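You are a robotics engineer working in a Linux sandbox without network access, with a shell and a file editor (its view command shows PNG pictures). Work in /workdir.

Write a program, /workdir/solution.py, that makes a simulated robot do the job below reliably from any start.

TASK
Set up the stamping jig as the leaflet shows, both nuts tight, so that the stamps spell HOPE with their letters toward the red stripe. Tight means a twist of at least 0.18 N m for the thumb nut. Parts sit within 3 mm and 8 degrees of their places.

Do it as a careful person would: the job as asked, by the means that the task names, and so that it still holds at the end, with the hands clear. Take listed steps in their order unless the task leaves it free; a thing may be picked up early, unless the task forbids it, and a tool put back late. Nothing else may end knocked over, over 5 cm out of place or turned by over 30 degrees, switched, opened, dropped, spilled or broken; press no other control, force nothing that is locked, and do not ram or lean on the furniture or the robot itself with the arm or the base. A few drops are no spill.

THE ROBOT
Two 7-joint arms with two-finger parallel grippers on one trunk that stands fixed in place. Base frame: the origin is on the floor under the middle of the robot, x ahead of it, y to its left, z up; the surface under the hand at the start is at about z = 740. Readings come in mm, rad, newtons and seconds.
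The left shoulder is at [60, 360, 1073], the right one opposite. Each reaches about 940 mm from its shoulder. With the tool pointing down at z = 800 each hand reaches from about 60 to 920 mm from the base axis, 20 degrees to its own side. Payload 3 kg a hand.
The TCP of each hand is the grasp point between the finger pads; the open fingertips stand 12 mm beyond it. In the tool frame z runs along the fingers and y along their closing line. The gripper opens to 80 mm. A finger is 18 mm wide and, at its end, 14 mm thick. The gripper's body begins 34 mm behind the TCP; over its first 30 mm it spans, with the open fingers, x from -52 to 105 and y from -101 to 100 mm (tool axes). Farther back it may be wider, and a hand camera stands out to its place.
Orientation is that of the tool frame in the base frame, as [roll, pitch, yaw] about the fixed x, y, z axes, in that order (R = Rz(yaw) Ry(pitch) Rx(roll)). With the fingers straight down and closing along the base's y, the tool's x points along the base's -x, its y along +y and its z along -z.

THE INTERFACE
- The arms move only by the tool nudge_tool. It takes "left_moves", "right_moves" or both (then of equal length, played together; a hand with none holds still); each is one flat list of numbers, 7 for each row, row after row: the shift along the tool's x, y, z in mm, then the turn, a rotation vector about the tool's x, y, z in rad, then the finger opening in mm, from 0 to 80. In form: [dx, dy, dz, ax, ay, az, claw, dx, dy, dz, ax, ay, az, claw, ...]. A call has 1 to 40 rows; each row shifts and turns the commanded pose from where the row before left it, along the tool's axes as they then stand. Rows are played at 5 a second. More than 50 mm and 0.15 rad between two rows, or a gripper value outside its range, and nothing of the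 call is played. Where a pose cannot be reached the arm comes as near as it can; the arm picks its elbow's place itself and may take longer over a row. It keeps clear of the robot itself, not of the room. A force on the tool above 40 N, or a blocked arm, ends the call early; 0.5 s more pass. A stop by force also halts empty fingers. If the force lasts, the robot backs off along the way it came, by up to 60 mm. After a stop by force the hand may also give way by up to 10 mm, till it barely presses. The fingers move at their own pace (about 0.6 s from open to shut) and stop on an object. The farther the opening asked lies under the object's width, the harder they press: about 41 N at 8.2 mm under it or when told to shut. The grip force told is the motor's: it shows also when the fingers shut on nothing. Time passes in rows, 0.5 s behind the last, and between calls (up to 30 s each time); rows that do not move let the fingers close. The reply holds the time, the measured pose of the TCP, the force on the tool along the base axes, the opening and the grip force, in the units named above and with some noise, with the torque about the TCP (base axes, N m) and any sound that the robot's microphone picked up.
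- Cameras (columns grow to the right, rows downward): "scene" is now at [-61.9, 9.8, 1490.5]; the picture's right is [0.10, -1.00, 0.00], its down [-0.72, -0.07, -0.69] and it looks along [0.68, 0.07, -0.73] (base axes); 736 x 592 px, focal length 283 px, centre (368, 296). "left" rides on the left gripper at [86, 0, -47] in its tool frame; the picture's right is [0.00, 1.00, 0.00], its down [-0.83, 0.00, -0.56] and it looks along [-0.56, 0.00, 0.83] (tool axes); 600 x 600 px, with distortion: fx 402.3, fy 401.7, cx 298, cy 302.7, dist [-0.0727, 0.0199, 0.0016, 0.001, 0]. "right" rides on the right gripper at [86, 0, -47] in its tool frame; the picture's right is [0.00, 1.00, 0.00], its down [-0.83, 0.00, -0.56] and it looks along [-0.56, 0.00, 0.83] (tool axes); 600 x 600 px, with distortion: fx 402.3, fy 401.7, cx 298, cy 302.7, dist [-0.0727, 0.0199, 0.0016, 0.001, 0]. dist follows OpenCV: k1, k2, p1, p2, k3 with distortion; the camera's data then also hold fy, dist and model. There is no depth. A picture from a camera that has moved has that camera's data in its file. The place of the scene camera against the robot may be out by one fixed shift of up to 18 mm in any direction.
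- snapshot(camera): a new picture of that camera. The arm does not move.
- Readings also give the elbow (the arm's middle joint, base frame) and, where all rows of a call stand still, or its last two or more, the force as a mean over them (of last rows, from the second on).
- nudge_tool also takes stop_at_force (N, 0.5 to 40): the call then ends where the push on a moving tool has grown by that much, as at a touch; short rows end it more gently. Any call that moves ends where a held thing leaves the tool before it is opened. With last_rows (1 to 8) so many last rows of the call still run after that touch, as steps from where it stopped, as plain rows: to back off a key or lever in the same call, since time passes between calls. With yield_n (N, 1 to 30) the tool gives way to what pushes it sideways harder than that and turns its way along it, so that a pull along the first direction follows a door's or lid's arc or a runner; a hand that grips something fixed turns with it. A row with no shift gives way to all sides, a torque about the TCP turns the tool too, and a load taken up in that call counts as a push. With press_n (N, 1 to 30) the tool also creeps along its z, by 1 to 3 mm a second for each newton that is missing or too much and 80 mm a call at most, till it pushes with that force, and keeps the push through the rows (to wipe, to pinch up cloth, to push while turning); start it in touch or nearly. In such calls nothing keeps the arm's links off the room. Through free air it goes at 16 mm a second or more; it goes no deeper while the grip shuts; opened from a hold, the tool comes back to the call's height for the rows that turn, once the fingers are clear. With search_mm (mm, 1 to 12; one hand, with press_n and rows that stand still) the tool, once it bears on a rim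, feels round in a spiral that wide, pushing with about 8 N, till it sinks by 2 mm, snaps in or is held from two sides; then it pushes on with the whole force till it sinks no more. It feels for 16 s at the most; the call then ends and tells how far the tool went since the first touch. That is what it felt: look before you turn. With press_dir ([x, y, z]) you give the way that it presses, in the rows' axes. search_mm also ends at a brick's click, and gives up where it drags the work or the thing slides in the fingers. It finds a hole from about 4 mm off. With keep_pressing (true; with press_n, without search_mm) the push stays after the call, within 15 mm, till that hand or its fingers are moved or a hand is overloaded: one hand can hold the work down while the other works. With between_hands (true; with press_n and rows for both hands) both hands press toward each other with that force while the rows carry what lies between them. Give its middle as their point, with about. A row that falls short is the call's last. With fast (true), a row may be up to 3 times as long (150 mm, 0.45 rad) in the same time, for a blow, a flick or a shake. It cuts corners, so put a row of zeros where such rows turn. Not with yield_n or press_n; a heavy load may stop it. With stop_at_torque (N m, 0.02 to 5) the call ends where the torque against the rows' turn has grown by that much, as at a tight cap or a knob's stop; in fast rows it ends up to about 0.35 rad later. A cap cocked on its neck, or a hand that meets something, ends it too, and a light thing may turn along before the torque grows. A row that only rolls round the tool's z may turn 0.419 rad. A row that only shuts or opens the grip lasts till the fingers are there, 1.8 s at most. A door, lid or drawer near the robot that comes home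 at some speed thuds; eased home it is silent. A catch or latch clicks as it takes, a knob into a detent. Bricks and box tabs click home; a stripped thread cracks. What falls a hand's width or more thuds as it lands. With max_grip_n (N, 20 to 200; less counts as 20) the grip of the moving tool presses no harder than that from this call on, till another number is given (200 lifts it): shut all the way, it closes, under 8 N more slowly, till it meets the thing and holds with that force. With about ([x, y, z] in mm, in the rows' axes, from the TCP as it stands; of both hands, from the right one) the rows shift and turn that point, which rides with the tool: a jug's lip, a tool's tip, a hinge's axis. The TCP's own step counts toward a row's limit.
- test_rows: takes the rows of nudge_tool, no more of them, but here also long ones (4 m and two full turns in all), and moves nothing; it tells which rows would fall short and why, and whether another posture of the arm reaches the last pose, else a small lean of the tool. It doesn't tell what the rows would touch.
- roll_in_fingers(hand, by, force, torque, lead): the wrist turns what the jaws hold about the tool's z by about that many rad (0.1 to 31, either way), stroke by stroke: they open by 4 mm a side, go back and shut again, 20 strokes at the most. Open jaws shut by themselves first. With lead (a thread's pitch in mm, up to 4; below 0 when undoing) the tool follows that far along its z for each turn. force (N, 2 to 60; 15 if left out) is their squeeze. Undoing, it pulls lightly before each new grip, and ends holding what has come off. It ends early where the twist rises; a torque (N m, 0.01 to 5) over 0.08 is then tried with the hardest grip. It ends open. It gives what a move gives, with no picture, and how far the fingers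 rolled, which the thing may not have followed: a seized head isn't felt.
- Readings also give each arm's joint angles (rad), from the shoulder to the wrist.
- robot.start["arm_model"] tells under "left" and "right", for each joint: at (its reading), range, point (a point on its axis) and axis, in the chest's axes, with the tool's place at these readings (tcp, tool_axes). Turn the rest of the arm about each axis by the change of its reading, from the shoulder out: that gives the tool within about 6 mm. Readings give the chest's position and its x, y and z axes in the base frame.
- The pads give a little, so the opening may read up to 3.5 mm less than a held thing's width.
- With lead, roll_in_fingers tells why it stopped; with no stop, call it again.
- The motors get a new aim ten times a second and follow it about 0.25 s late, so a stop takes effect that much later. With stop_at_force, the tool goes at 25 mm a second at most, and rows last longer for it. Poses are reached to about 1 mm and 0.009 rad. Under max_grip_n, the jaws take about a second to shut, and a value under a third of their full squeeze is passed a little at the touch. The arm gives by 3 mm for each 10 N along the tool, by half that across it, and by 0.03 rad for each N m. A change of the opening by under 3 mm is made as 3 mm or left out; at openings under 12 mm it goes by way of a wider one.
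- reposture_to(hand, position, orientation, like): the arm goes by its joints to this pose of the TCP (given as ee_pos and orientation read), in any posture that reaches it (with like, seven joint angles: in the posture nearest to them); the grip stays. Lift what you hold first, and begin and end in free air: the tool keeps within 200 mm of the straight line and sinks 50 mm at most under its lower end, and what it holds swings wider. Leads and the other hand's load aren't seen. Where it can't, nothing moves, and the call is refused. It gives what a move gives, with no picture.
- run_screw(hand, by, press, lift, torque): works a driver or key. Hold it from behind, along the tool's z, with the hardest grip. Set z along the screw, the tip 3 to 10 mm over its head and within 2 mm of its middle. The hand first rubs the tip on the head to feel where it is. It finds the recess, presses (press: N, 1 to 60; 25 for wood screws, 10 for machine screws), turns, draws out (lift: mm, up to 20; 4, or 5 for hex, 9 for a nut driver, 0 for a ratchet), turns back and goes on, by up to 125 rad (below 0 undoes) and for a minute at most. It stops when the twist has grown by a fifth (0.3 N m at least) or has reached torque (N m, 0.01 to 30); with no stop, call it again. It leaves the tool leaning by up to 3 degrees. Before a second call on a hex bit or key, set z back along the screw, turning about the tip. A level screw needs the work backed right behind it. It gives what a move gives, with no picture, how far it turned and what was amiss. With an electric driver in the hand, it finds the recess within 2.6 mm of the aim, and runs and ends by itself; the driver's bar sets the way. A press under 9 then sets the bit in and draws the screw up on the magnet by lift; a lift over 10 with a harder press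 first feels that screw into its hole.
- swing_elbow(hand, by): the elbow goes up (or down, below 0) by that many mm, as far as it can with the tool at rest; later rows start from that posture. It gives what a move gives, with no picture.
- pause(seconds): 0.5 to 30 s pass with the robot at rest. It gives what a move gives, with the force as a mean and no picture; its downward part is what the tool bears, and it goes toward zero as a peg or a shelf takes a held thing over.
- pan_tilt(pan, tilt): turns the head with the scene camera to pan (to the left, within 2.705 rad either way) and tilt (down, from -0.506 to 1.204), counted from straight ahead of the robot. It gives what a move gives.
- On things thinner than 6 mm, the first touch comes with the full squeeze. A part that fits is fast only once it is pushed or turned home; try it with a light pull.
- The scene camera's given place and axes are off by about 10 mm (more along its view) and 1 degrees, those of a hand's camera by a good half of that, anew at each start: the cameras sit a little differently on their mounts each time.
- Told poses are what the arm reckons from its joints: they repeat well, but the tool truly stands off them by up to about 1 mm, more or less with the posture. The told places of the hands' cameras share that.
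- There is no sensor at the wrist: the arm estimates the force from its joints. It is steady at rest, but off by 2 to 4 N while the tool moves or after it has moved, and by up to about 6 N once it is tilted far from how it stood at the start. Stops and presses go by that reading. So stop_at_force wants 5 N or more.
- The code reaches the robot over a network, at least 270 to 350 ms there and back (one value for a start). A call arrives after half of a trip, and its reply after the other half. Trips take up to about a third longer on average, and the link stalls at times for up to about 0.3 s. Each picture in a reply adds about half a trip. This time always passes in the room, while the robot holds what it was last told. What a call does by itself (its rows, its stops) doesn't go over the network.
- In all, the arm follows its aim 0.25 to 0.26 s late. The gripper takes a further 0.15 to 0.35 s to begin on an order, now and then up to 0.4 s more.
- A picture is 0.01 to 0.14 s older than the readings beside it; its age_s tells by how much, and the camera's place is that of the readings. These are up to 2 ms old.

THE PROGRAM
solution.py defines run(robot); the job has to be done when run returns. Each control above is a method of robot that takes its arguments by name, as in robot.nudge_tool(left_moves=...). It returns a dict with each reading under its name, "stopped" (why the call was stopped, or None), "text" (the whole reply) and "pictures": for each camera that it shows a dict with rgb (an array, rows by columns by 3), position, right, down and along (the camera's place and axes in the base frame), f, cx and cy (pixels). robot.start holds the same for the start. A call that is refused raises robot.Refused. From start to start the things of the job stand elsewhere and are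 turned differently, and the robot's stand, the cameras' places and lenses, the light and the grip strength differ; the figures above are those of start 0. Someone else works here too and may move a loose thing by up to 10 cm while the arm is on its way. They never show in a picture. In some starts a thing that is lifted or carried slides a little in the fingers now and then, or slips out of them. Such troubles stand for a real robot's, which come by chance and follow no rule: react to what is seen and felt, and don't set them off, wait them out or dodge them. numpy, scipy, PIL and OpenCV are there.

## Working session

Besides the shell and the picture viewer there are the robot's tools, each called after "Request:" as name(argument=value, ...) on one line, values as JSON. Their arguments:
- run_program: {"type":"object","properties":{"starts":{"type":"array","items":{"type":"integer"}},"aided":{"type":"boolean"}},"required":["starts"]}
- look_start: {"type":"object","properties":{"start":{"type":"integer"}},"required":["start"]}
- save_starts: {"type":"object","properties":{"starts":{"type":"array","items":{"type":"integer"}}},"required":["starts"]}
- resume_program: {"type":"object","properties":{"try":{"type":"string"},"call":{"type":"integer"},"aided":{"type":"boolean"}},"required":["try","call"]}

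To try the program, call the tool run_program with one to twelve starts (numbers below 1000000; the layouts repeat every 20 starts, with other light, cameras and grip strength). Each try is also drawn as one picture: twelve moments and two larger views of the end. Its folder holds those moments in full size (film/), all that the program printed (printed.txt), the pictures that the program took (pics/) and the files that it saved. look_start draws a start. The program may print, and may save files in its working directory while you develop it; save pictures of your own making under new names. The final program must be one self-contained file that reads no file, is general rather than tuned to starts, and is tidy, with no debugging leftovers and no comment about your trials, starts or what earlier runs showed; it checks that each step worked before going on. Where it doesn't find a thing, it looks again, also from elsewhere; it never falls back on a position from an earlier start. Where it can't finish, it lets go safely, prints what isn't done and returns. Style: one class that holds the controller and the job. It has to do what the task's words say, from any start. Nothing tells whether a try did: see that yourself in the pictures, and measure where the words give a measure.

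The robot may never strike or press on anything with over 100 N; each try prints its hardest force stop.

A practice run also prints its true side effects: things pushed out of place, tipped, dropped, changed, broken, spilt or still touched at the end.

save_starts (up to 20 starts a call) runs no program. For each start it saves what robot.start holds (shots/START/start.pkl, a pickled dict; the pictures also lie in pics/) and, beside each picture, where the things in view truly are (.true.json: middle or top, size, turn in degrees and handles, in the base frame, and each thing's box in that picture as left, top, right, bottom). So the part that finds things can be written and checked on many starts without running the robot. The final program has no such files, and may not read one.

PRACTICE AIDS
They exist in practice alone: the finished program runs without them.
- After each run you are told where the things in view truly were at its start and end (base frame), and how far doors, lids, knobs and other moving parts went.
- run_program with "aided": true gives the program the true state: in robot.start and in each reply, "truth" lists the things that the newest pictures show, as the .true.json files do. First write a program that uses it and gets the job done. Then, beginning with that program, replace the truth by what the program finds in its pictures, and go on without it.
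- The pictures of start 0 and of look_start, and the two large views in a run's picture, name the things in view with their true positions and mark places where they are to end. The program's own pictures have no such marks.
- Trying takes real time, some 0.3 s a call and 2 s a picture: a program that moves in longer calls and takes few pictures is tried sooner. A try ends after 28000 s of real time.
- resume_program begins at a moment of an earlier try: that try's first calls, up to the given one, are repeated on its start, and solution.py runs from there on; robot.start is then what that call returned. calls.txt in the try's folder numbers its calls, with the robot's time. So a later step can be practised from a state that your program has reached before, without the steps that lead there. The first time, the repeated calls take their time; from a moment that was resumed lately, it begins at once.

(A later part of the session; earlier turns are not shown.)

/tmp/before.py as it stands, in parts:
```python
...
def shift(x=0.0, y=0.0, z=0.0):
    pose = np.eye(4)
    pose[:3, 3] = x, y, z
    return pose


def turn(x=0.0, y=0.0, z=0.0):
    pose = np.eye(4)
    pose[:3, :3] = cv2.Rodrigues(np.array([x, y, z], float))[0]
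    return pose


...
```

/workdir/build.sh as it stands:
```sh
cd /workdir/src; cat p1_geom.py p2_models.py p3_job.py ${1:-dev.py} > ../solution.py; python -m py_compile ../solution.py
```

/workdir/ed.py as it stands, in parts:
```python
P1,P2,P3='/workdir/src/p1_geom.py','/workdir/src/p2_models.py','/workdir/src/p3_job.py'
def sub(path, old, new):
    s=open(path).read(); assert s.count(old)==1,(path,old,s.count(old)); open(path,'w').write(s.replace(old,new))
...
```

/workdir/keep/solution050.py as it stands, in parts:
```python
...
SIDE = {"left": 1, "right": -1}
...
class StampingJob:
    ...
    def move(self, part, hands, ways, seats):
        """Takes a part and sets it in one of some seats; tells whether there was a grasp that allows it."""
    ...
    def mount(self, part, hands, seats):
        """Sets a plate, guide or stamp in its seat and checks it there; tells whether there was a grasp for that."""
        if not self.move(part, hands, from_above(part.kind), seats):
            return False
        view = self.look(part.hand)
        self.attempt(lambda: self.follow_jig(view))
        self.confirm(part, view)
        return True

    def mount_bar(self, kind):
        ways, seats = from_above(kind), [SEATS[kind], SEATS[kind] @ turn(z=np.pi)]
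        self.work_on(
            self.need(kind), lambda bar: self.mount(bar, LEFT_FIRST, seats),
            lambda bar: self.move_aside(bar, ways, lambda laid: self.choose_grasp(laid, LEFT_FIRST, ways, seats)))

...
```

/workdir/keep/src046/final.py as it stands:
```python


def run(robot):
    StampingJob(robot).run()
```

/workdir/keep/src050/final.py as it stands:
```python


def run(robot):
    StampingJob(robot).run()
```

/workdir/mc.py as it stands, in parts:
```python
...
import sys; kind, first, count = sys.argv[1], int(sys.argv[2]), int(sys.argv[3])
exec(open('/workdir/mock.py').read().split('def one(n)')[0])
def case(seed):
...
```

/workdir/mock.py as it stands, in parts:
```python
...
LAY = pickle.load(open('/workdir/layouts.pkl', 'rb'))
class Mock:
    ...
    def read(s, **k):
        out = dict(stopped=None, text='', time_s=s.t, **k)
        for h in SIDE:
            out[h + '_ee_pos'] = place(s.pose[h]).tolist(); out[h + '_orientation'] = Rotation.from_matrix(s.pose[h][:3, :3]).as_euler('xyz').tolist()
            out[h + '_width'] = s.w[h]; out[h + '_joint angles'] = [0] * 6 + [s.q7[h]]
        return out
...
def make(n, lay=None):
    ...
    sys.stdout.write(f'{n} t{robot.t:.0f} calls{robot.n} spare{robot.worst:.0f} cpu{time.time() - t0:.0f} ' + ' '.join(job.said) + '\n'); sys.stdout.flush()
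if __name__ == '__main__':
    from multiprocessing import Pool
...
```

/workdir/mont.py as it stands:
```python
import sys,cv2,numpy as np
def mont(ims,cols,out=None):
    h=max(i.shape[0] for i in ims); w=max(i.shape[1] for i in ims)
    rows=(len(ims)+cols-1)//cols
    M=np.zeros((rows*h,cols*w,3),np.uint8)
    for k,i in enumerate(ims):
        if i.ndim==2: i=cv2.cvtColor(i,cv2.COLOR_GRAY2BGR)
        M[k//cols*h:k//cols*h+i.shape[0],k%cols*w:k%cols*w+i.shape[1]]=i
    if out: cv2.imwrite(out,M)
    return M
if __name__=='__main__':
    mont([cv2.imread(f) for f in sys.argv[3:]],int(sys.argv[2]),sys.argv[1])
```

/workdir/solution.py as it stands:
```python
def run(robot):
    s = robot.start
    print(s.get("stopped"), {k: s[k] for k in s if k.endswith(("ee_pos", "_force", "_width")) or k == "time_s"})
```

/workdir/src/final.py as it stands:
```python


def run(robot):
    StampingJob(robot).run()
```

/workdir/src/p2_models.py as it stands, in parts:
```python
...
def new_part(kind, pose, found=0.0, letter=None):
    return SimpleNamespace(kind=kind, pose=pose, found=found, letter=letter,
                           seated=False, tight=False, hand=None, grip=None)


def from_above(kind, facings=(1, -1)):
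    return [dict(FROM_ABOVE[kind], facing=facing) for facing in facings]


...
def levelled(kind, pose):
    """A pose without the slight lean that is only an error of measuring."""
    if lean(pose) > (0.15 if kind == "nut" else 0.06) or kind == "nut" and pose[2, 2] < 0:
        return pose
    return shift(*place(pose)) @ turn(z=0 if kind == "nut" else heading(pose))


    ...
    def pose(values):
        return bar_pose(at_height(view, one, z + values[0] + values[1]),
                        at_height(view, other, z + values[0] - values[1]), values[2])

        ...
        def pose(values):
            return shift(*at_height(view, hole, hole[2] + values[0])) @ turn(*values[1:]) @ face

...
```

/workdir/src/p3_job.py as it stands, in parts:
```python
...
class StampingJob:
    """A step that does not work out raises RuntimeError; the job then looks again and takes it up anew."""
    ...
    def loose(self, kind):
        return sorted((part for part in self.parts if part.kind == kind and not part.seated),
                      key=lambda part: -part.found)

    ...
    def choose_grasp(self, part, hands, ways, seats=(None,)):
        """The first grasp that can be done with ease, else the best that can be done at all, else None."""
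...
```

Request:
resume_program(try="050_start149", call=219)

```text
start 149: the program ran to its end; ended at 697 s after 0 calls; force stops 1, the hardest at 40 N; side effects: none; picture: runs/055_start149/film.png
truly, at the start (base frame, mm): brass name plate middle [662.0, 190.0, 760.0], turned -90.0 degrees; stamp guide middle [732.0, 190.0, 759.0], turned -90.0 degrees; blue letter stamp middle [752.0, -205.0, 785.0], turned -90.0 degrees; yellow letter stamp middle [752.0, -125.0, 785.0], turned -90.0 degrees; green letter stamp middle [752.0, -245.0, 785.0], turned -90.0 degrees; orange letter stamp middle [752.0, -165.0, 785.0], turned -90.0 degrees; thumb nut middle [619.0, 150.0, 756.0], turned 153.0 degrees; thumb nut middle [824.0, -192.0, 756.0], turned -160.0 degrees; stamping jig middle [687.0, 0.0, 777.0], turned -90.0 degrees; brown job board middle [717.0, 0.0, 755.0], turned -90.0 degrees; pendant box middle [572.0, -610.0, 749.0], turned -86.0 degrees
truly, at the end (base frame, mm): stamp guide middle [684.0, 1.0, 788.0], turned -89.0 degrees; blue letter stamp middle [752.0, -205.0, 785.0], turned -90.0 degrees; yellow letter stamp middle [752.0, -125.0, 785.0], turned -90.0 degrees; green letter stamp middle [752.0, -245.0, 785.0], turned -90.0 degrees; orange letter stamp middle [752.0, -165.0, 785.0], turned -90.0 degrees; thumb nut middle [684.0, 60.0, 805.0], turned 144.0 degrees; thumb nut middle [686.0, -60.0, 811.0], turned 116.0 degrees; stamping jig middle [685.0, 0.0, 777.0], turned -89.0 degrees; brown job board middle [717.0, 0.0, 755.0], turned -90.0 degrees; stamping jig leaflet middle [978.0, -2.0, 873.0], turned -87.0 degrees
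truly, parts that move: teal mailer left inner wall turns from 90 (shut) to 0 (open) degrees: -0 at the start, -0 to -0 on the way, -0 at the end; teal mailer left wall top turns from 90 (shut) to 0 (open) degrees: -0 at the start, -0 to -0 on the way, -0 at the end; teal mailer left front ear turns from 90 (shut) to 0 (open) degrees: -0 at the start, -0 to -0 on the way, -0 at the end; teal mailer left outer wall turns from 90 (shut) to 0 (open) degrees: -0 at the start, -0 to -0 on the way, -0 at the end; teal mailer left back ear turns from 90 (shut) to 0 (open) degrees: 0 at the start, 0 to 0 on the way, 0 at the end; teal mailer front wall turns from 90 (shut) to 0 (open) degrees: 0 at the start, 0 to 0 on the way, 0 at the end
None {'time_s': 697.1, 'left_ee_pos': [400.4, 510.2, 1032.4], 'left_force': [-0.8, 0.7, -0.9], 'left_width': 79.8, 'left_finger_force': 0.1, 'right_ee_pos': [685.5, -59.0, 819.2], 'right_force': [-1.0, -0.9, -0.3], 'right_width': 34.6, 'right_finger_force': 0.0}
```

Request:
resume_program(try="050_start149", call=176)

```text
start 149: the program ran to its end; ended at 591 s after 0 calls; force stops 0; side effects: stamp nut1 is still touched; picture: runs/056_start149/film.png
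truly, at the start (base frame, mm): brass name plate middle [662.0, 190.0, 760.0], turned -90.0 degrees; stamp guide middle [732.0, 190.0, 759.0], turned -90.0 degrees; blue letter stamp middle [752.0, -205.0, 785.0], turned -90.0 degrees; yellow letter stamp middle [752.0, -125.0, 785.0], turned -90.0 degrees; green letter stamp middle [752.0, -245.0, 785.0], turned -90.0 degrees; orange letter stamp middle [752.0, -165.0, 785.0], turned -90.0 degrees; thumb nut middle [619.0, 150.0, 756.0], turned 153.0 degrees; thumb nut middle [824.0, -192.0, 756.0], turned -160.0 degrees; stamping jig middle [687.0, 0.0, 777.0], turned -90.0 degrees; brown job board middle [717.0, 0.0, 755.0], turned -90.0 degrees; pendant box middle [572.0, -610.0, 749.0], turned -86.0 degrees
truly, at the end (base frame, mm): stamp guide middle [686.0, 2.0, 788.0], turned -90.0 degrees; blue letter stamp middle [752.0, -205.0, 785.0], turned -90.0 degrees; yellow letter stamp middle [752.0, -125.0, 785.0], turned -90.0 degrees; green letter stamp middle [752.0, -245.0, 785.0], turned -90.0 degrees; orange letter stamp middle [752.0, -165.0, 785.0], turned -90.0 degrees; thumb nut middle [686.0, 61.0, 805.0], turned 143.0 degrees; thumb nut middle [667.0, -189.0, 756.0], turned -171.0 degrees; brown job board middle [717.0, 0.0, 755.0], turned -90.0 degrees; stamping jig middle [686.0, 1.0, 777.0], turned -90.0 degrees; stamping jig leaflet middle [978.0, -2.0, 873.0], turned -87.0 degrees; wax tin middle [662.0, -610.0, 748.0], turned -90.0 degrees; pendant box middle [572.0, -610.0, 749.0], turned -86.0 degrees
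truly, parts that move: teal mailer left inner wall turns from 90 (shut) to 0 (open) degrees: -0 at the start, -0 to -0 on the way, -0 at the end; teal mailer left wall top turns from 90 (shut) to 0 (open) degrees: -0 at the start, -0 to -0 on the way, -0 at the end; teal mailer left front ear turns from 90 (shut) to 0 (open) degrees: -0 at the start, -0 to -0 on the way, -0 at the end; teal mailer left outer wall turns from 90 (shut) to 0 (open) degrees: -0 at the start, -0 to -0 on the way, -0 at the end; teal mailer left back ear turns from 90 (shut) to 0 (open) degrees: 0 at the start, 0 to 0 on the way, 0 at the end; teal mailer front wall turns from 90 (shut) to 0 (open) degrees: 0 at the start, 0 to 0 on the way, 0 at the end
stopped in row 3 (right hand): the force on the tool changed by as much as was asked; the commanded pose now lies on the row's line, as far along as the tool got {'time_s': 591.0, 'left_ee_pos': [396.9, 507.2, 1032.4], 'left_force': [-0.1, -0.1, -0.7], 'left_width': 79.8, 'left_finger_force': 0.0, 'right_ee_pos': [659.3, -187.6, 769.6], 'right_force': [-0.6, -0.5, 0.2], 'right_width': 24.0, 'right_finger_force': 43.1}
```

Request:
resume_program(try="050_start149", call=217)

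```text
start 149: the program ran to its end; ended at 693 s after 0 calls; force stops 1, the hardest at 40 N; side effects: stamp nut1 is still touched; picture: runs/057_start149/film.png
truly, at the start (base frame, mm): brass name plate middle [662.0, 190.0, 760.0], turned -90.0 degrees; stamp guide middle [732.0, 190.0, 759.0], turned -90.0 degrees; blue letter stamp middle [752.0, -205.0, 785.0], turned -90.0 degrees; yellow letter stamp middle [752.0, -125.0, 785.0], turned -90.0 degrees; green letter stamp middle [752.0, -245.0, 785.0], turned -90.0 degrees; orange letter stamp middle [752.0, -165.0, 785.0], turned -90.0 degrees; thumb nut middle [619.0, 150.0, 756.0], turned 153.0 degrees; thumb nut middle [824.0, -192.0, 756.0], turned -160.0 degrees; stamping jig middle [687.0, 0.0, 777.0], turned -90.0 degrees; brown job board middle [717.0, 0.0, 755.0], turned -90.0 degrees; pendant box middle [572.0, -610.0, 749.0], turned -86.0 degrees
truly, at the end (base frame, mm): stamp guide middle [684.0, 1.0, 788.0], turned -89.0 degrees; blue letter stamp middle [752.0, -205.0, 785.0], turned -90.0 degrees; yellow letter stamp middle [752.0, -125.0, 785.0], turned -90.0 degrees; green letter stamp middle [752.0, -245.0, 785.0], turned -90.0 degrees; orange letter stamp middle [752.0, -165.0, 785.0], turned -90.0 degrees; thumb nut middle [684.0, 60.0, 805.0], turned 144.0 degrees; thumb nut middle [686.0, -60.0, 811.0], turned 116.0 degrees; stamping jig middle [685.0, 0.0, 777.0], turned -89.0 degrees; brown job board middle [717.0, 0.0, 755.0], turned -90.0 degrees; stamping jig leaflet middle [978.0, -2.0, 873.0], turned -87.0 degrees
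truly, parts that move: teal mailer left inner wall turns from 90 (shut) to 0 (open) degrees: -0 at the start, -0 to -0 on the way, -0 at the end; teal mailer left wall top turns from 90 (shut) to 0 (open) degrees: -0 at the start, -0 to -0 on the way, -0 at the end; teal mailer left outer wall turns from 90 (shut) to 0 (open) degrees: -0 at the start, -0 to -0 on the way, -0 at the end; teal mailer left back ear turns from 90 (shut) to 0 (open) degrees: 0 at the start, 0 to 0 on the way, 0 at the end; teal mailer left lid wing turns from 90 (shut) to 0 (open) degrees: 0 at the start, 0 to 0 on the way, 0 at the end; teal mailer back wall turns from 90 (shut) to 0 (open) degrees: -0 at the start, -0 to -0 on the way, -0 at the end
None {'time_s': 693.1, 'left_ee_pos': [400.3, 510.2, 1032.5], 'left_force': [-0.9, 0.8, -1.0], 'left_width': 79.8, 'left_finger_force': 0.0, 'right_ee_pos': [685.6, -59.0, 819.1], 'right_force': [-3.0, -2.9, 3.6], 'right_width': 24.5, 'right_finger_force': 43.1}
```

Request:
resume_program(try="050_start149", call=214)

```text
start 149: the program ran to its end; ended at 688 s after 0 calls; force stops 1, the hardest at 40 N; side effects: stamp nut1 is still touched; picture: runs/058_start149/film.png
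truly, at the start (base frame, mm): brass name plate middle [662.0, 190.0, 760.0], turned -90.0 degrees; stamp guide middle [732.0, 190.0, 759.0], turned -90.0 degrees; blue letter stamp middle [752.0, -205.0, 785.0], turned -90.0 degrees; yellow letter stamp middle [752.0, -125.0, 785.0], turned -90.0 degrees; green letter stamp middle [752.0, -245.0, 785.0], turned -90.0 degrees; orange letter stamp middle [752.0, -165.0, 785.0], turned -90.0 degrees; thumb nut middle [619.0, 150.0, 756.0], turned 153.0 degrees; thumb nut middle [824.0, -192.0, 756.0], turned -160.0 degrees; stamping jig middle [687.0, 0.0, 777.0], turned -90.0 degrees; brown job board middle [717.0, 0.0, 755.0], turned -90.0 degrees; pendant box middle [572.0, -610.0, 749.0], turned -86.0 degrees
truly, at the end (base frame, mm): stamp guide middle [685.0, 1.0, 788.0], turned -89.0 degrees; blue letter stamp middle [752.0, -205.0, 785.0], turned -90.0 degrees; yellow letter stamp middle [752.0, -125.0, 785.0], turned -90.0 degrees; green letter stamp middle [752.0, -245.0, 785.0], turned -90.0 degrees; orange letter stamp middle [752.0, -165.0, 785.0], turned -90.0 degrees; thumb nut middle [684.0, 60.0, 805.0], turned 144.0 degrees; thumb nut middle [686.0, -59.0, 813.0], turned -107.0 degrees; stamping jig middle [685.0, 0.0, 777.0], turned -89.0 degrees; brown job board middle [717.0, 0.0, 755.0], turned -90.0 degrees; stamping jig leaflet middle [978.0, -2.0, 873.0], turned -87.0 degrees
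truly, parts that move: teal mailer left inner wall turns from 90 (shut) to 0 (open) degrees: -0 at the start, -0 to -0 on the way, -0 at the end; teal mailer left wall top turns from 90 (shut) to 0 (open) degrees: -0 at the start, -0 to -0 on the way, -0 at the end; teal mailer left outer wall turns from 90 (shut) to 0 (open) degrees: -0 at the start, -0 to -0 on the way, -0 at the end; teal mailer left back ear turns from 90 (shut) to 0 (open) degrees: 0 at the start, 0 to 0 on the way, 0 at the end; teal mailer left lid wing turns from 90 (shut) to 0 (open) degrees: 0 at the start, 0 to 0 on the way, 0 at the end; teal mailer back wall turns from 90 (shut) to 0 (open) degrees: -0 at the start, -0 to -0 on the way, -0 at the end
stopped in row 4 (right hand): the force on the tool passed its limit at 40 N (the readings are from after the stop); the commanded pose is now the measured one {'time_s': 688.0, 'left_ee_pos': [400.4, 510.2, 1032.4], 'left_force': [-0.6, 0.4, -0.8], 'left_width': 79.8, 'left_finger_force': 0.0, 'right_ee_pos': [685.8, -59.0, 821.1], 'right_force': [0.6, 0.0, -0.5], 'right_width': 24.5, 'right_finger_force': 43.1}
```

```bash
cd /workdir && sh build.sh final.py && cmp solution.py keep/solution050.py && echo restored; grep -l "passed its limit" runs/*/log.txt; grep -h "passed its limit" runs/*/log.txt | sed 's/q \[[^]]*\]//' | cut -c1-260 | head -30; echo; grep -c "> insert" runs/*/log.txt | awk -F: '{s+=$2} END {print s, "inserts logged"}'; ls runs/050_start134/pics | grep png | head -70 | tr '\n' ' '
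```

```text
restored
runs/021_start21/log.txt
runs/042_start117/log.txt
runs/043_start111/log.txt
        #87 t161.9 nudge l rows3  p[531.9, 241.2, 761.3] F[-1.1, -1.1, 0.6] T[0.11, -0.24, 0.01] w37.2/3.2 q7 -0.852 stopped in row 1 (left hand): the force on the tool passed its limit a {'stops so far': '1, the hardest at 40 N'}
        #364 t1224.0 nudge r rows5  p[586.3, 11.2, 811.1] F[-3.3, -1.8, 4.7] T[0.11, 0.05, 0.06] w25.0/19.8  e1268 stopped in row 2 (right hand): the force on the tool passed its limit  {'stops so far': '1, the hardest at 40 N'} 
        #372 t1115.0 nudge l rows7  p[722.3, 159.6, 810.7] F[0.6, -1.0, 0.4] T[-0.05, -0.07, 0.16] w44.0/0.1  e1230 stopped in row 2 (left hand): the force on the tool passed its limit a {'stops so far': '1, the hardest at 40 N'} 
        #485 t1343.2 nudge l rows7  p[721.5, 162.0, 810.9] F[-0.3, -0.2, 0.7] T[0.06, 0.11, 0.08] w44.0/0.1  e1231 stopped in row 3 (left hand): the force on the tool passed its limit a {'stops so far': '2, the hardest at 40 N'} 
        #529 t1430.3 nudge l rows9  p[721.5, 163.8, 810.5] F[0.1, -0.5, 1.6] T[0.08, -0.09, 0.24] w43.6/0.0  e1229 stopped in row 2 (left hand): the force on the tool passed its limit a {'stops so far': '3, the hardest at 40 N'} 
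        #544 t1454.2 nudge l rows11 {'press_n': 30} p[719.5, 160.3, 810.7] F[0.9, -1.6, 1.9] T[0.03, -0.01, 0.22] w24.8/19.3  e1233 stopped in row 9 (left hand): the force on the tool passed its limit a {'stops so far': '4, the hardest at 40 N'} 
        #554 t1472.1 nudge l rows11 {'press_n': 30} p[715.8, 156.8, 818.1] F[-3.3, -0.2, 2.4] T[0.06, -0.12, 0.28] w24.8/19.2  e1236 stopped in row 10 (left hand): the force on the tool passed its limit  {'stops so far': '5, the hardest at 41 N'} 
M 20 8.5 30 0.1 grip 17.9 [(9.0, np.float64(6.1), 28.4, None), (9.0, np.float64(-1.1), 1.9, 'stopped in row 9 (left hand): the force on the tool passed its limit at 40 N (the readings are from after the stop); the commanded pose is now the measured one'), (9.0

532 inserts logged
000_left.png 000_right.png 000_scene.png 004_right.png 006_right.png 009_right.png 011_right.png 014_right.png 016_right.png 019_right.png 022_right.png 024_right.png 027_right.png 029_right.png 033_left.png 036_left.png 038_left.png 041_left.png 043_left.png 046_left.png 049_left.png 051_left.png 054_left.png 058_right.png 061_right.png 063_right.png 068_left.png 078_left.png 080_left.png 082_left.png 086_right.png 088_right.png 091_right.png 094_right.png 096_right.png 098_right.png 104_left.png 112_left.png 114_left.png 127_left.png 129_left.png 142_left.png 144_left.png 156_left.png 160_left.png 163_left.png 169_left.png 171_left.png 178_left.png 181_left.png 188_right.png 194_right.png 197_right.png 200_right.png 208_right.png 215_right.png 221_right.png 226_right.png 235_right.png 244_right.png 255_right.png 259_right.png 265_right.png 275_left.png 277_left.png 279_left.png 282_right.png 284_right.png 286_right.png 290_right.png 
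```

```bash
cd /workdir && P=runs/050_start134/pics && python mont.py v/m134.png 3 $P/054_left.png $P/068_left.png $P/104_left.png $P/114_left.png $P/129_left.png $P/144_left.png; cat runs/050_start134/printed.txt; ls v | grep -i leaf
```

```text
the plate slipped out of the fingers
the nut is not where it was
the stamp slipped out of the fingers
The jig is set up and spells HOPE.
```

View /workdir/v/m134.png

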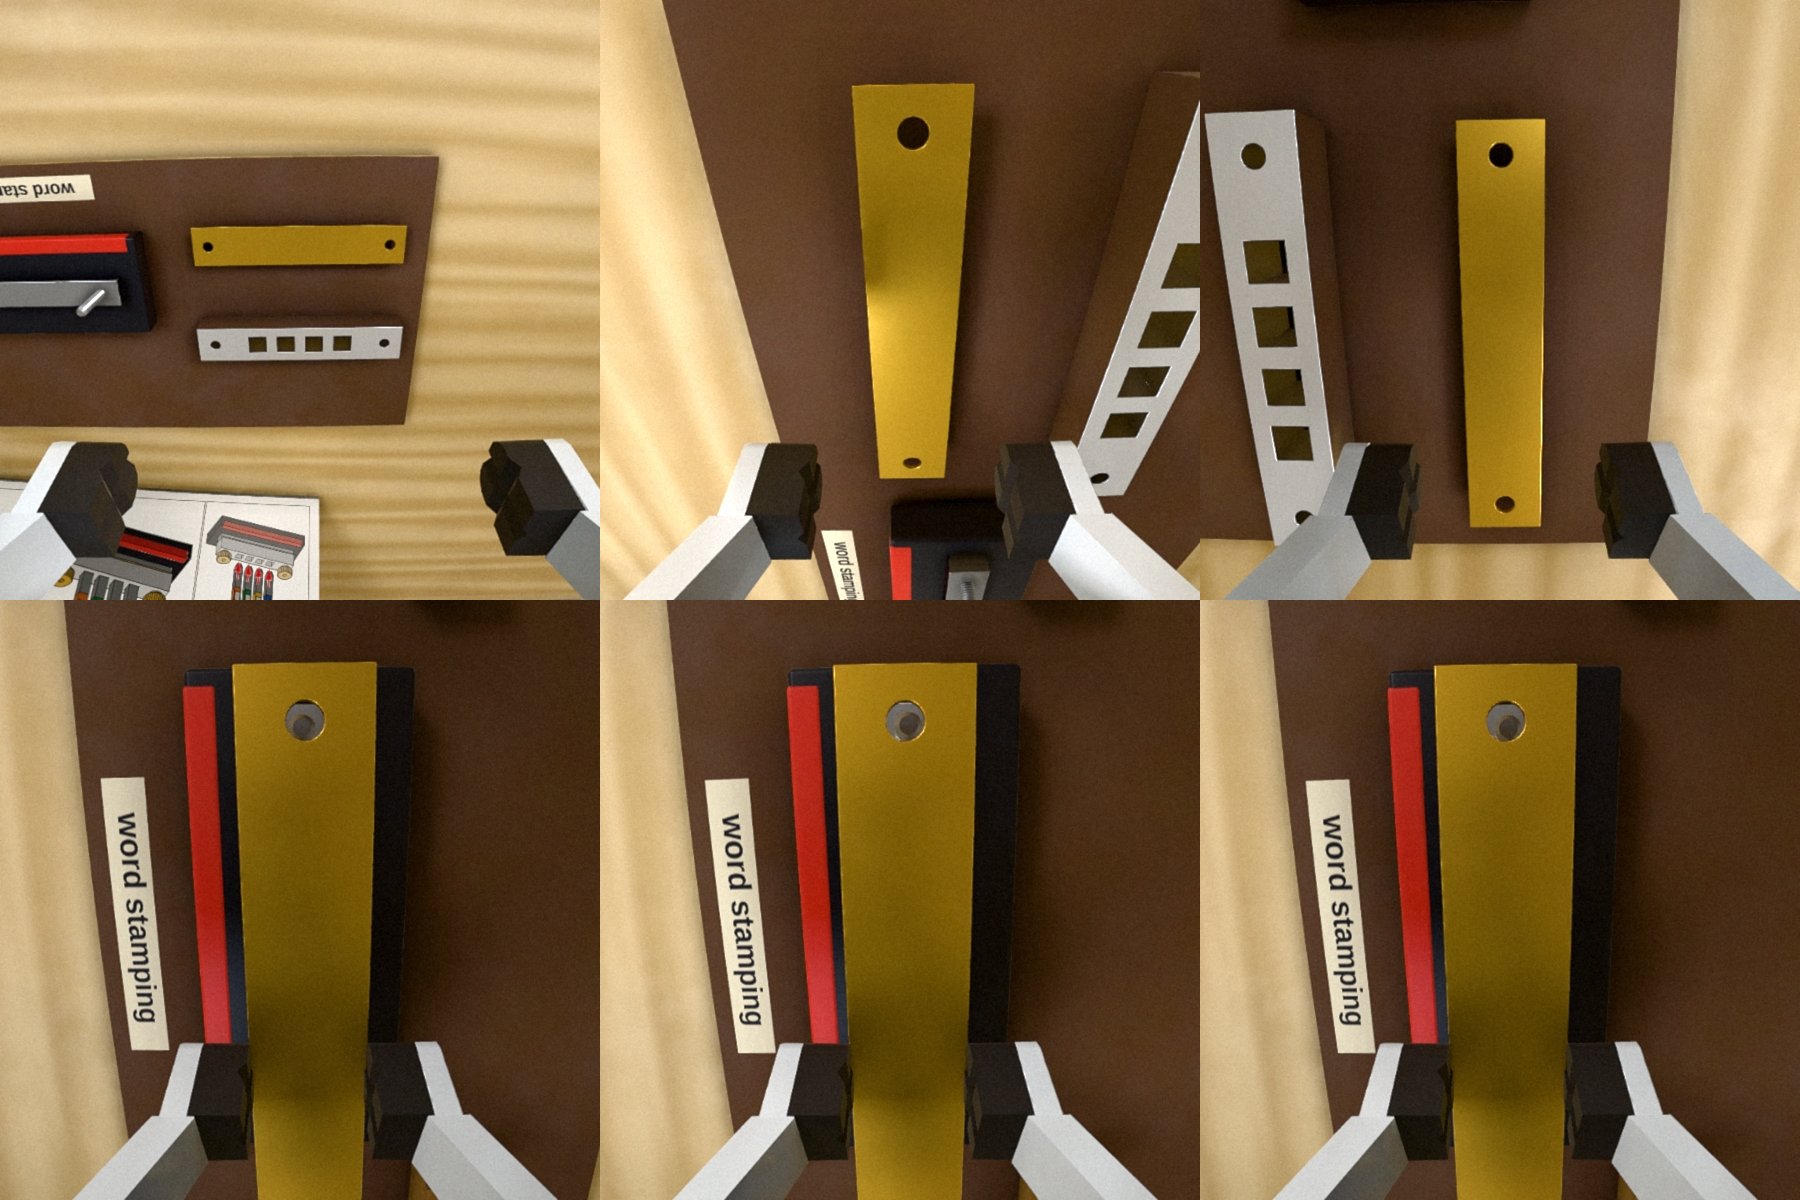

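```bash
cd /workdir && cat mock.py | head -60; cat mklay.py | head -30; cat ed.py; grep -n "combinations(spots" src/*.py
```

```text
"""Kinematic stand-in for the robot with perfect perception: checks the planning only."""
import sys, os, pickle, json, glob, numpy as np
os.makedirs('/tmp/mock', exist_ok=True); os.chdir('/tmp/mock')
src = ''.join(open(f'/workdir/src/{n}.py').read() for n in ('p1_geom', 'p2_models', 'p3_job'))
exec(compile(src, 'job', 'exec'))
open('/tmp/mock/job', 'w').write(src)
np.set_printoptions(suppress=True, precision=1, linewidth=200)
LAY = pickle.load(open('/workdir/layouts.pkl', 'rb'))
class Mock:
    class Refused(Exception): pass
    def __init__(s, n):
        s.start = pickle.load(open(f'/workdir/shots/{n}/start.pkl', 'rb')); s.t = 0; s.n = 0
        s.pose = {h: shift(*s.start[h + '_ee_pos']) @ turn(*Rotation.from_euler('xyz', s.start[h + '_orientation']).as_rotvec()) for h in SIDE}
        s.w = dict(left=80., right=80.); s.q7 = {h: s.start[h + '_joint angles'][6] for h in SIDE}; s.job = None; s.worst = 99; s.threaded = False
    def read(s, **k):
        out = dict(stopped=None, text='', time_s=s.t, **k)
        for h in SIDE:
            out[h + '_ee_pos'] = place(s.pose[h]).tolist(); out[h + '_orientation'] = Rotation.from_matrix(s.pose[h][:3, :3]).as_euler('xyz').tolist()
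            out[h + '_width'] = s.w[h]; out[h + '_joint angles'] = [0] * 6 + [s.q7[h]]
        return out
    def low(s, h):
        job = s.job; z0 = job.jig[2, 3]
        def floor(p): q = apply(inverse(job.jig), p); return z0 + np.where((abs(q[:, 0] - 30) < 110) & (abs(q[:, 1]) < 280), 0, TABLE_Z)
        pts = np.vstack([apply(p, WIRE * hf) for p, hf in fingers(s.w[h], s.pose[h]) + ([solid(s.pose[h] @ job.held.grip, KINDS[job.held.kind].box)] if job.held else [])])
        return (pts[:, 2] - floor(pts)).min()
    def nudge_tool(s, left_moves=None, right_moves=None, **o):
        h = 'left' if left_moves else 'right'; rows = np.reshape(left_moves or right_moves, (-1, 7)); assert 1 <= len(rows) <= 40
        stopped = None; s.t += .9; s.n += 1
        if 'press_n' in o: s.threaded = True
        elif s.threaded: s.threaded = False; out = s.read(); out['stopped'] = 'force'; return out
        for r in rows:
            assert length(r[:3]) <= 50 and (length(r[3:6]) <= 0.15 or (length(r[3:5]) == 0 and abs(r[5]) <= .419)) and 0 <= r[6] <= 80, r
            z = s.pose[h][2, 3]; s.pose[h] = nudged(s.pose[h], r); s.t += .2
            q = SIDE[h] * (heading(s.pose[h]) - s.job.azimuth(h, s.pose[h])) + .15; s.q7[h] += wrap(q - s.q7[h])
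            assert -3.65 < s.q7[h] < 2.08, ('q7', h, s.q7[h])
            s.worst = min(s.worst, s.job.spare_reach(h, s.pose[h]))
            s.w[h] = r[6] if r[6] > 0 else s.width
            if 'stop_at_force' in o and s.pose[h][2, 3] < z:
                job = s.job; d = s.low(h)
                if job.held and getattr(job, 'target', None) is not None: d = min(d, (s.pose[h] @ job.held.grip)[2, 3] - (job.jig @ job.target)[2, 3])
                if d < 0: s.pose[h] = shift(z=-d) @ s.pose[h]; stopped = 'force'; break
        out = s.read(); out['stopped'] = stopped
        return out
    def roll_in_fingers(s, by, **k):
        s.t += 80; out = s.read(); s.rolled = getattr(s, 'rolled', 0) + 1
        out['fingers rolled'] = 18 if by > 5 else .3
        if s.rolled % 3 != 1: out['stopped'] = 'the twist at the wrist rose to the torque asked for'
        return out
    def pause(s, **k): return s.read()
def make(n, lay=None):
    lay = lay or LAY[n]; robot = Mock(n); robot.truth = []
    class J(StampingJob):
        def look(s, hand): robot.t += .4; return SimpleNamespace(tool=s.tool[hand])
        def find_board(s): s.jig = s.board = lay['jig']
        def screened(s, view, subject=None): return view
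        def follow_jig(s, view): pass
        def measure(s, part, view): return True
        def check_grip(s, view): pass
        def find_loose(s, views):
            if not getattr(s, 'once', 0): s.parts += [new_part(k, levelled(k, p.copy()), 1) for k, p in lay['parts']]; s.once = 1
import pickle, numpy as np
from data import *
exec(open('src/p1_geom.py').read())
LAY={}
for s in sorted(DIRS):
    T=truth(s); g=lambda n:[t for t in T if n in t['name']]
    j=[t for t in T if t['name']=='stamping jig'][0]; jig=shift(j['centre'][0],j['centre'][1],749)
    L=g('leaflet')[0]; yaw=np.radians(L['yaw']+90)
    leaf=shift(L['centre'][0],L['centre'][1],740)@turn(z=yaw)@shift(-L['size'][1]/2+4.5)
    parts=[]
    for t in g('plate')+g('guide')+g('nut'):
        k=t['name'].split()[-1]; c=np.array(t['centre'])-place(jig); tilt=np.radians(t['tilt'])
        if k=='nut':
            out=np.array([np.sign(c[0]-30)*(abs(c[0]-30)>108), np.sign(c[1])*(abs(c[1])>278),0.]); 
            R=turn(*np.cross((0,0,1),out)/max(1,length(out))*tilt)
            parts.append((k,shift(*c)@R@shift(z=7)))
            if t['tilt']: print(s,'nut',c,t['tilt'],'leaflet x',(inverse(leaf)@jig@shift(*c))[:2,3].round())
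        else:
            parts.append((k,shift(*c)@turn(z=np.radians(t['yaw']+90))@shift(z=t['size'][2]/2)))
            if t['tilt'] or (k=='guide' and abs(c[0]-45)>3): print(s,k,c,t['yaw'],t['tilt'])
    LAY[s]=dict(jig=jig,leaflet=leaf,parts=parts)
    assert len(parts)==4,(s,len(parts))
pickle.dump(LAY,open('layouts.pkl','wb'))
P1,P2,P3='/workdir/src/p1_geom.py','/workdir/src/p2_models.py','/workdir/src/p3_job.py'
def sub(path, old, new):
    s=open(path).read(); assert s.count(old)==1,(path,old,s.count(old)); open(path,'w').write(s.replace(old,new))
def between(path, a, b, new):
    s=open(path).read(); assert s.count(a)==1,(a,s.count(a)); i=s.index(a); j=s.index(b,i+1); open(path,'w').write(s[:i]+new+s[j:])
src/p3_job.py:356:            for (one, _), (other, _) in combinations(spots, 2):
```

```bash
cd /workdir && sed -n 60,100p mock.py; cat > t60.py <<'E'
import sys
src=open('/workdir/mock.py').read()
exec(src[:src.index('def make(')])
from multiprocessing import Pool
def one(a):
    n, seed = a
    lay=LAY[n]; job=StampingJob(Mock(n)); job.jig=job.board=lay['jig']; job.leaflet=lay['leaflet']
    job.parts=[new_part(k,levelled(k,p.copy()),1) for k,p in lay['parts']]+[new_part('stamp',s) for s in RACK_SEATS]
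    rng=np.random.default_rng(seed*100+n); out=[]
    for kind in ('plate','guide'):
        bar=job.loose(kind)[0]
        if seed and kind=='guide':
            bar.pose=shift(*rng.uniform((-20,-30),(40,60)))@bar.pose@turn(z=rng.uniform(-.6,.6))
        base=bar.pose.copy(); seats=[SEATS[kind],SEATS[kind]@turn(z=np.pi)]
        for flip in (0,1):
            bar.pose=base@turn(z=np.pi*flip)
            p=job.choose_grasp(bar,LEFT_FIRST,from_above(kind),seats)
            out.append('none' if p is None else f"{p.hand[0]}{'SAME' if (p.seat is seats[0])!=flip else 'half'}{p.merit:.0f}")
        bar.pose,bar.seated=SEATS[kind],True
    return n,seed,out
if __name__=='__main__':
    with Pool(6) as P:
        for r in P.map(one,[(n,s) for s in range(3) for n in sorted(LAY)]): print(*r)
E
export OMP_NUM_THREADS=1 OPENBLAS_NUM_THREADS=1; time python t60.py
```

```text
            if not getattr(s, 'once', 0): s.parts += [new_part(k, levelled(k, p.copy()), 1) for k, p in lay['parts']]; s.once = 1
            s.parts += s.laid; s.laid = []
        def find_stamp(s, letter): s.find_loose([])
        def insert(s, seat, *a):
            s.target = seat
            try: return StampingJob.insert(s, seat, *a)
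            finally: s.target = None
        def move_aside(s, part, *a):
            if not StampingJob.move_aside(s, part, *a): return False
            P = part.pose; k = 1 if part.kind == 'stamp' else 2; a = np.degrees(np.arccos(np.clip(P[2, k], -1, 1))); mid = apply(P, np.mean(KINDS[part.kind].box, 1))
            s.said.append(f'aside{mid[:2].round()}{a:.0f}'); ax = np.cross(P[:3, k], (0, 0, 1)); ax /= length(ax) + 1e-9
            goal = 0 if a < 70 else 90 if a < 114 else 180
            P = turn(*ax * np.radians(a - goal)) @ shift(*-mid) @ P; P = shift(*mid[:2], 13 if goal == 90 else 6 if k == 1 else -KINDS[part.kind].box[2][0] / 2) @ P
            part.pose = levelled(part.kind, P); s.laid.append(part); return True
        def drag(s, part):
            plan = s.plan_drag(part)
            if not plan: return False
            robot.width = 0; s.target = None; top = plan[1][2, 3]; old = robot.low; robot.low = lambda h: robot.pose[h][2, 3] - top if robot.pose[h][2, 3] > top - .1 or 1 else 0
            s.plan_drag = lambda part: plan
            try: StampingJob.drag(s, part)
            finally: del s.plan_drag, robot.low
            P = inverse(s.board) @ shift(*.87 * plan[2]) @ s.board @ part.pose; mid = apply(P, np.mean(KINDS[part.kind].box, 1))
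            if abs(mid[0] - 30) > 110 or abs(mid[1]) > 280: P = shift(z=-9 * (P[2, 3] > (0 if part.kind == 'stamp' else -KINDS[part.kind].box[2][0] - 3))) @ P
            part.pose = P; s.laid.append(part); s.said.append(f'drag{plan[0][0]}{mid[:2].round()}'); return True
        def pick(s, part, plan):
            robot.width = 2 * KINDS[part.kind].box[0][1]; tool = s.pose_of(part) @ plan.grasp
            s.said.append(f"{part.kind[0]}{part.letter or ''}{plan.hand[0]}" + (f"(yaw{np.degrees(heading(tool)):.0f},lean{np.degrees(lean(tool)):.0f},o{plan.opening:.0f},m{plan.merit:.1f})" if lean(tool) > .02 or part.kind == 'nut' or plan.merit < 11 else ''))
            return StampingJob.pick(s, part, plan)
        def attempt(s, step):
            try: step()
            except RuntimeError as e:
                import traceback
                s.said.append('!!' + str(e) + ' ' + '>'.join(f.name for f in traceback.extract_tb(e.__traceback__)[1:])); s.fails = getattr(s, 'fails', 0) + 1
                if s.fails > 1: raise
                return False
            return True
    g = globals()
    g['guess_painted'] = lambda *a: lay['jig']; g['hand_eye'] = lambda *a: (np.eye(4), lay['jig'], 1); g['guess_leaflet'] = lambda *a: lay['leaflet']
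    g['read_letter'] = lambda view, stamp, word: 'OEHPHOPE'[np.argmin([length(place(lay['jig'] @ seat) - place(stamp)) for seat in RACK_SEATS + SOCKET_SEATS])]
    g['head_colour'] = lambda *a: 0; g['refine'] = lambda shape, views, pose, *a: (pose, 1); g['label_turn'] = lambda *a: turn(z=getattr(job, 'spin', 0))
    g['print'] = lambda *a: job.said.append(' '.join(map(str, a)))
0 0 ['lSAME12', 'lSAME12', 'lSAME9', 'rSAME9']
2 0 ['lhalf11', 'lSAME12', 'lhalf11', 'lSAME12']
3 0 ['lSAME12', 'lSAME12', 'lhalf10', 'lSAME12']
4 0 ['lSAME12', 'lSAME12', 'lhalf10', 'lSAME12']
8 0 ['lSAME12', 'lSAME12', 'lSAME12', 'lSAME12']
9 0 ['lSAME12', 'lSAME12', 'lSAME12', 'lSAME12']
10 0 ['lSAME12', 'lSAME12', 'lhalf10', 'lSAME12']
11 0 ['lhalf11', 'lSAME12', 'lhalf11', 'lSAME12']
12 0 ['lhalf11', 'lSAME12', 'lSAME11', 'lSAME11']
13 0 ['lhalf9', 'lSAME11', 'lhalf12', 'lSAME11']
14 0 ['lhalf11', 'lSAME12', 'lhalf11', 'lSAME12']
15 0 ['lhalf11', 'lSAME12', 'lhalf11', 'lSAME12']
16 0 ['lhalf11', 'lSAME12', 'lhalf12', 'lhalf12']
17 0 ['lSAME12', 'lSAME12', 'lSAME12', 'lSAME12']
18 0 ['lSAME11', 'lSAME11', 'lSAME11', 'lSAME11']
19 0 ['lSAME12', 'lSAME12', 'lSAME12', 'lSAME12']
0 1 ['lSAME12', 'lSAME12', 'lSAME11', 'lSAME11']
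2 1 ['lhalf11', 'lSAME12', 'lSAME12', 'lSAME12']
3 1 ['lSAME12', 'lSAME12', 'lhalf12', 'lSAME12']
4 1 ['lSAME12', 'lSAME12', 'lhalf12', 'lSAME12']
8 1 ['lSAME12', 'lSAME12', 'lhalf12', 'lSAME12']
9 1 ['lSAME12', 'lSAME12', 'lSAME12', 'lSAME12']
10 1 ['lSAME12', 'lSAME12', 'lSAME12', 'lSAME12']
11 1 ['lhalf11', 'lSAME12', 'lhalf11', 'lSAME12']
12 1 ['lhalf11', 'lSAME12', 'lSAME12', 'lSAME12']
13 1 ['lhalf9', 'lSAME11', 'lhalf12', 'lSAME12']
14 1 ['lhalf11', 'lSAME12', 'lhalf11', 'lSAME12']
15 1 ['lhalf11', 'lSAME12', 'lhalf11', 'lSAME12']
16 1 ['lhalf11', 'lSAME12', 'lhalf12', 'lhalf12']
17 1 ['lSAME12', 'lSAME12', 'lSAME12', 'lSAME12']
18 1 ['lSAME11', 'lSAME11', 'lhalf11', 'lSAME11']
19 1 ['lSAME12', 'lSAME12', 'lSAME12', 'lSAME12']
0 2 ['lSAME12', 'lSAME12', 'none', 'none']
2 2 ['lhalf11', 'lSAME12', 'lSAME12', 'lSAME12']
3 2 ['lSAME12', 'lSAME12', 'lhalf12', 'lSAME12']
4 2 ['lSAME12', 'lSAME12', 'lSAME12', 'lSAME12']
8 2 ['lSAME12', 'lSAME12', 'lhalf12', 'lSAME12']
9 2 ['lSAME12', 'lSAME12', 'lSAME12', 'lSAME12']
10 2 ['lSAME12', 'lSAME12', 'lhalf11', 'lSAME12']
11 2 ['lhalf11', 'lSAME12', 'lhalf12', 'lSAME12']
12 2 ['lhalf11', 'lSAME12', 'lSAME10', 'lSAME10']
13 2 ['lhalf9', 'lSAME11', 'lhalf12', 'lSAME12']
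14 2 ['lhalf11', 'lSAME12', 'lhalf12', 'lSAME12']
15 2 ['lhalf11', 'lSAME12', 'lSAME12', 'lSAME12']
16 2 ['lhalf11', 'lSAME12', 'lhalf12', 'lSAME11']
17 2 ['lSAME12', 'lSAME12', 'lSAME12', 'lSAME12']
18 2 ['lSAME11', 'lSAME11', 'lSAME11', 'lSAME11']
19 2 ['lSAME12', 'lSAME12', 'lSAME12', 'lSAME12']
real	2m6.915s
user	3m52.823s
sys	0m0.789s
```

```bash
cd /workdir && python - <<'E'
from ed import *
sub(P3,"            for (one, _), (other, _) in combinations(spots, 2):\n","            for one, other in combinations(sorted((point for point, _ in spots), key=lambda point: -point[1]), 2):\n")
sub(P3,"        if not self.move(part, hands, from_above(part.kind), seats):\n","        side = SIDE[hands[0]]\n        if not self.move(part, hands, from_above(part.kind, (-side, side)), seats):\n")
sub(P3,"    def mount_bar(self, kind):\n","    def mount_bar(self, kind):\n        \"\"\"The ends of the plate and of the guide are alike, so they are turned round where reach demands it.\"\"\"\n")
E
sed -i 's/from_above(kind),seats)/from_above(kind,(-1,1)),seats)/; s/for flip in (0,1)/for flip in (0,)/' t60.py
export OMP_NUM_THREADS=1 OPENBLAS_NUM_THREADS=1; python t60.py | awk '{print $3,$4}' | sort | uniq -c; sh build.sh final.py; diff solution.py keep/solution050.py; awk 'length>120' solution.py | wc -l; python -c "import ast;ast.parse(open('solution.py').read())"
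```

```text
      4 ['lSAME11', 'lSAME11']
      2 ['lSAME11', 'lSAME12']
      1 ['lSAME12', 'lSAME10']
      3 ['lSAME12', 'lSAME11']
     34 ['lSAME12', 'lSAME12']
      1 ['lSAME12', 'lSAME9']
      2 ['lSAME12', 'lhalf12']
      1 ['lSAME12', 'none']
1024c1024
<             for one, other in combinations(sorted((point for point, _ in spots), key=lambda point: -point[1]), 2):
---
>             for (one, _), (other, _) in combinations(spots, 2):
1427,1428c1427
<         side = SIDE[hands[0]]
<         if not self.move(part, hands, from_above(part.kind, (-side, side)), seats):
---
>         if not self.move(part, hands, from_above(part.kind), seats):
1436d1434
<         """The ends of the plate and of the guide are alike, so they are turned round where reach demands it."""
0
```

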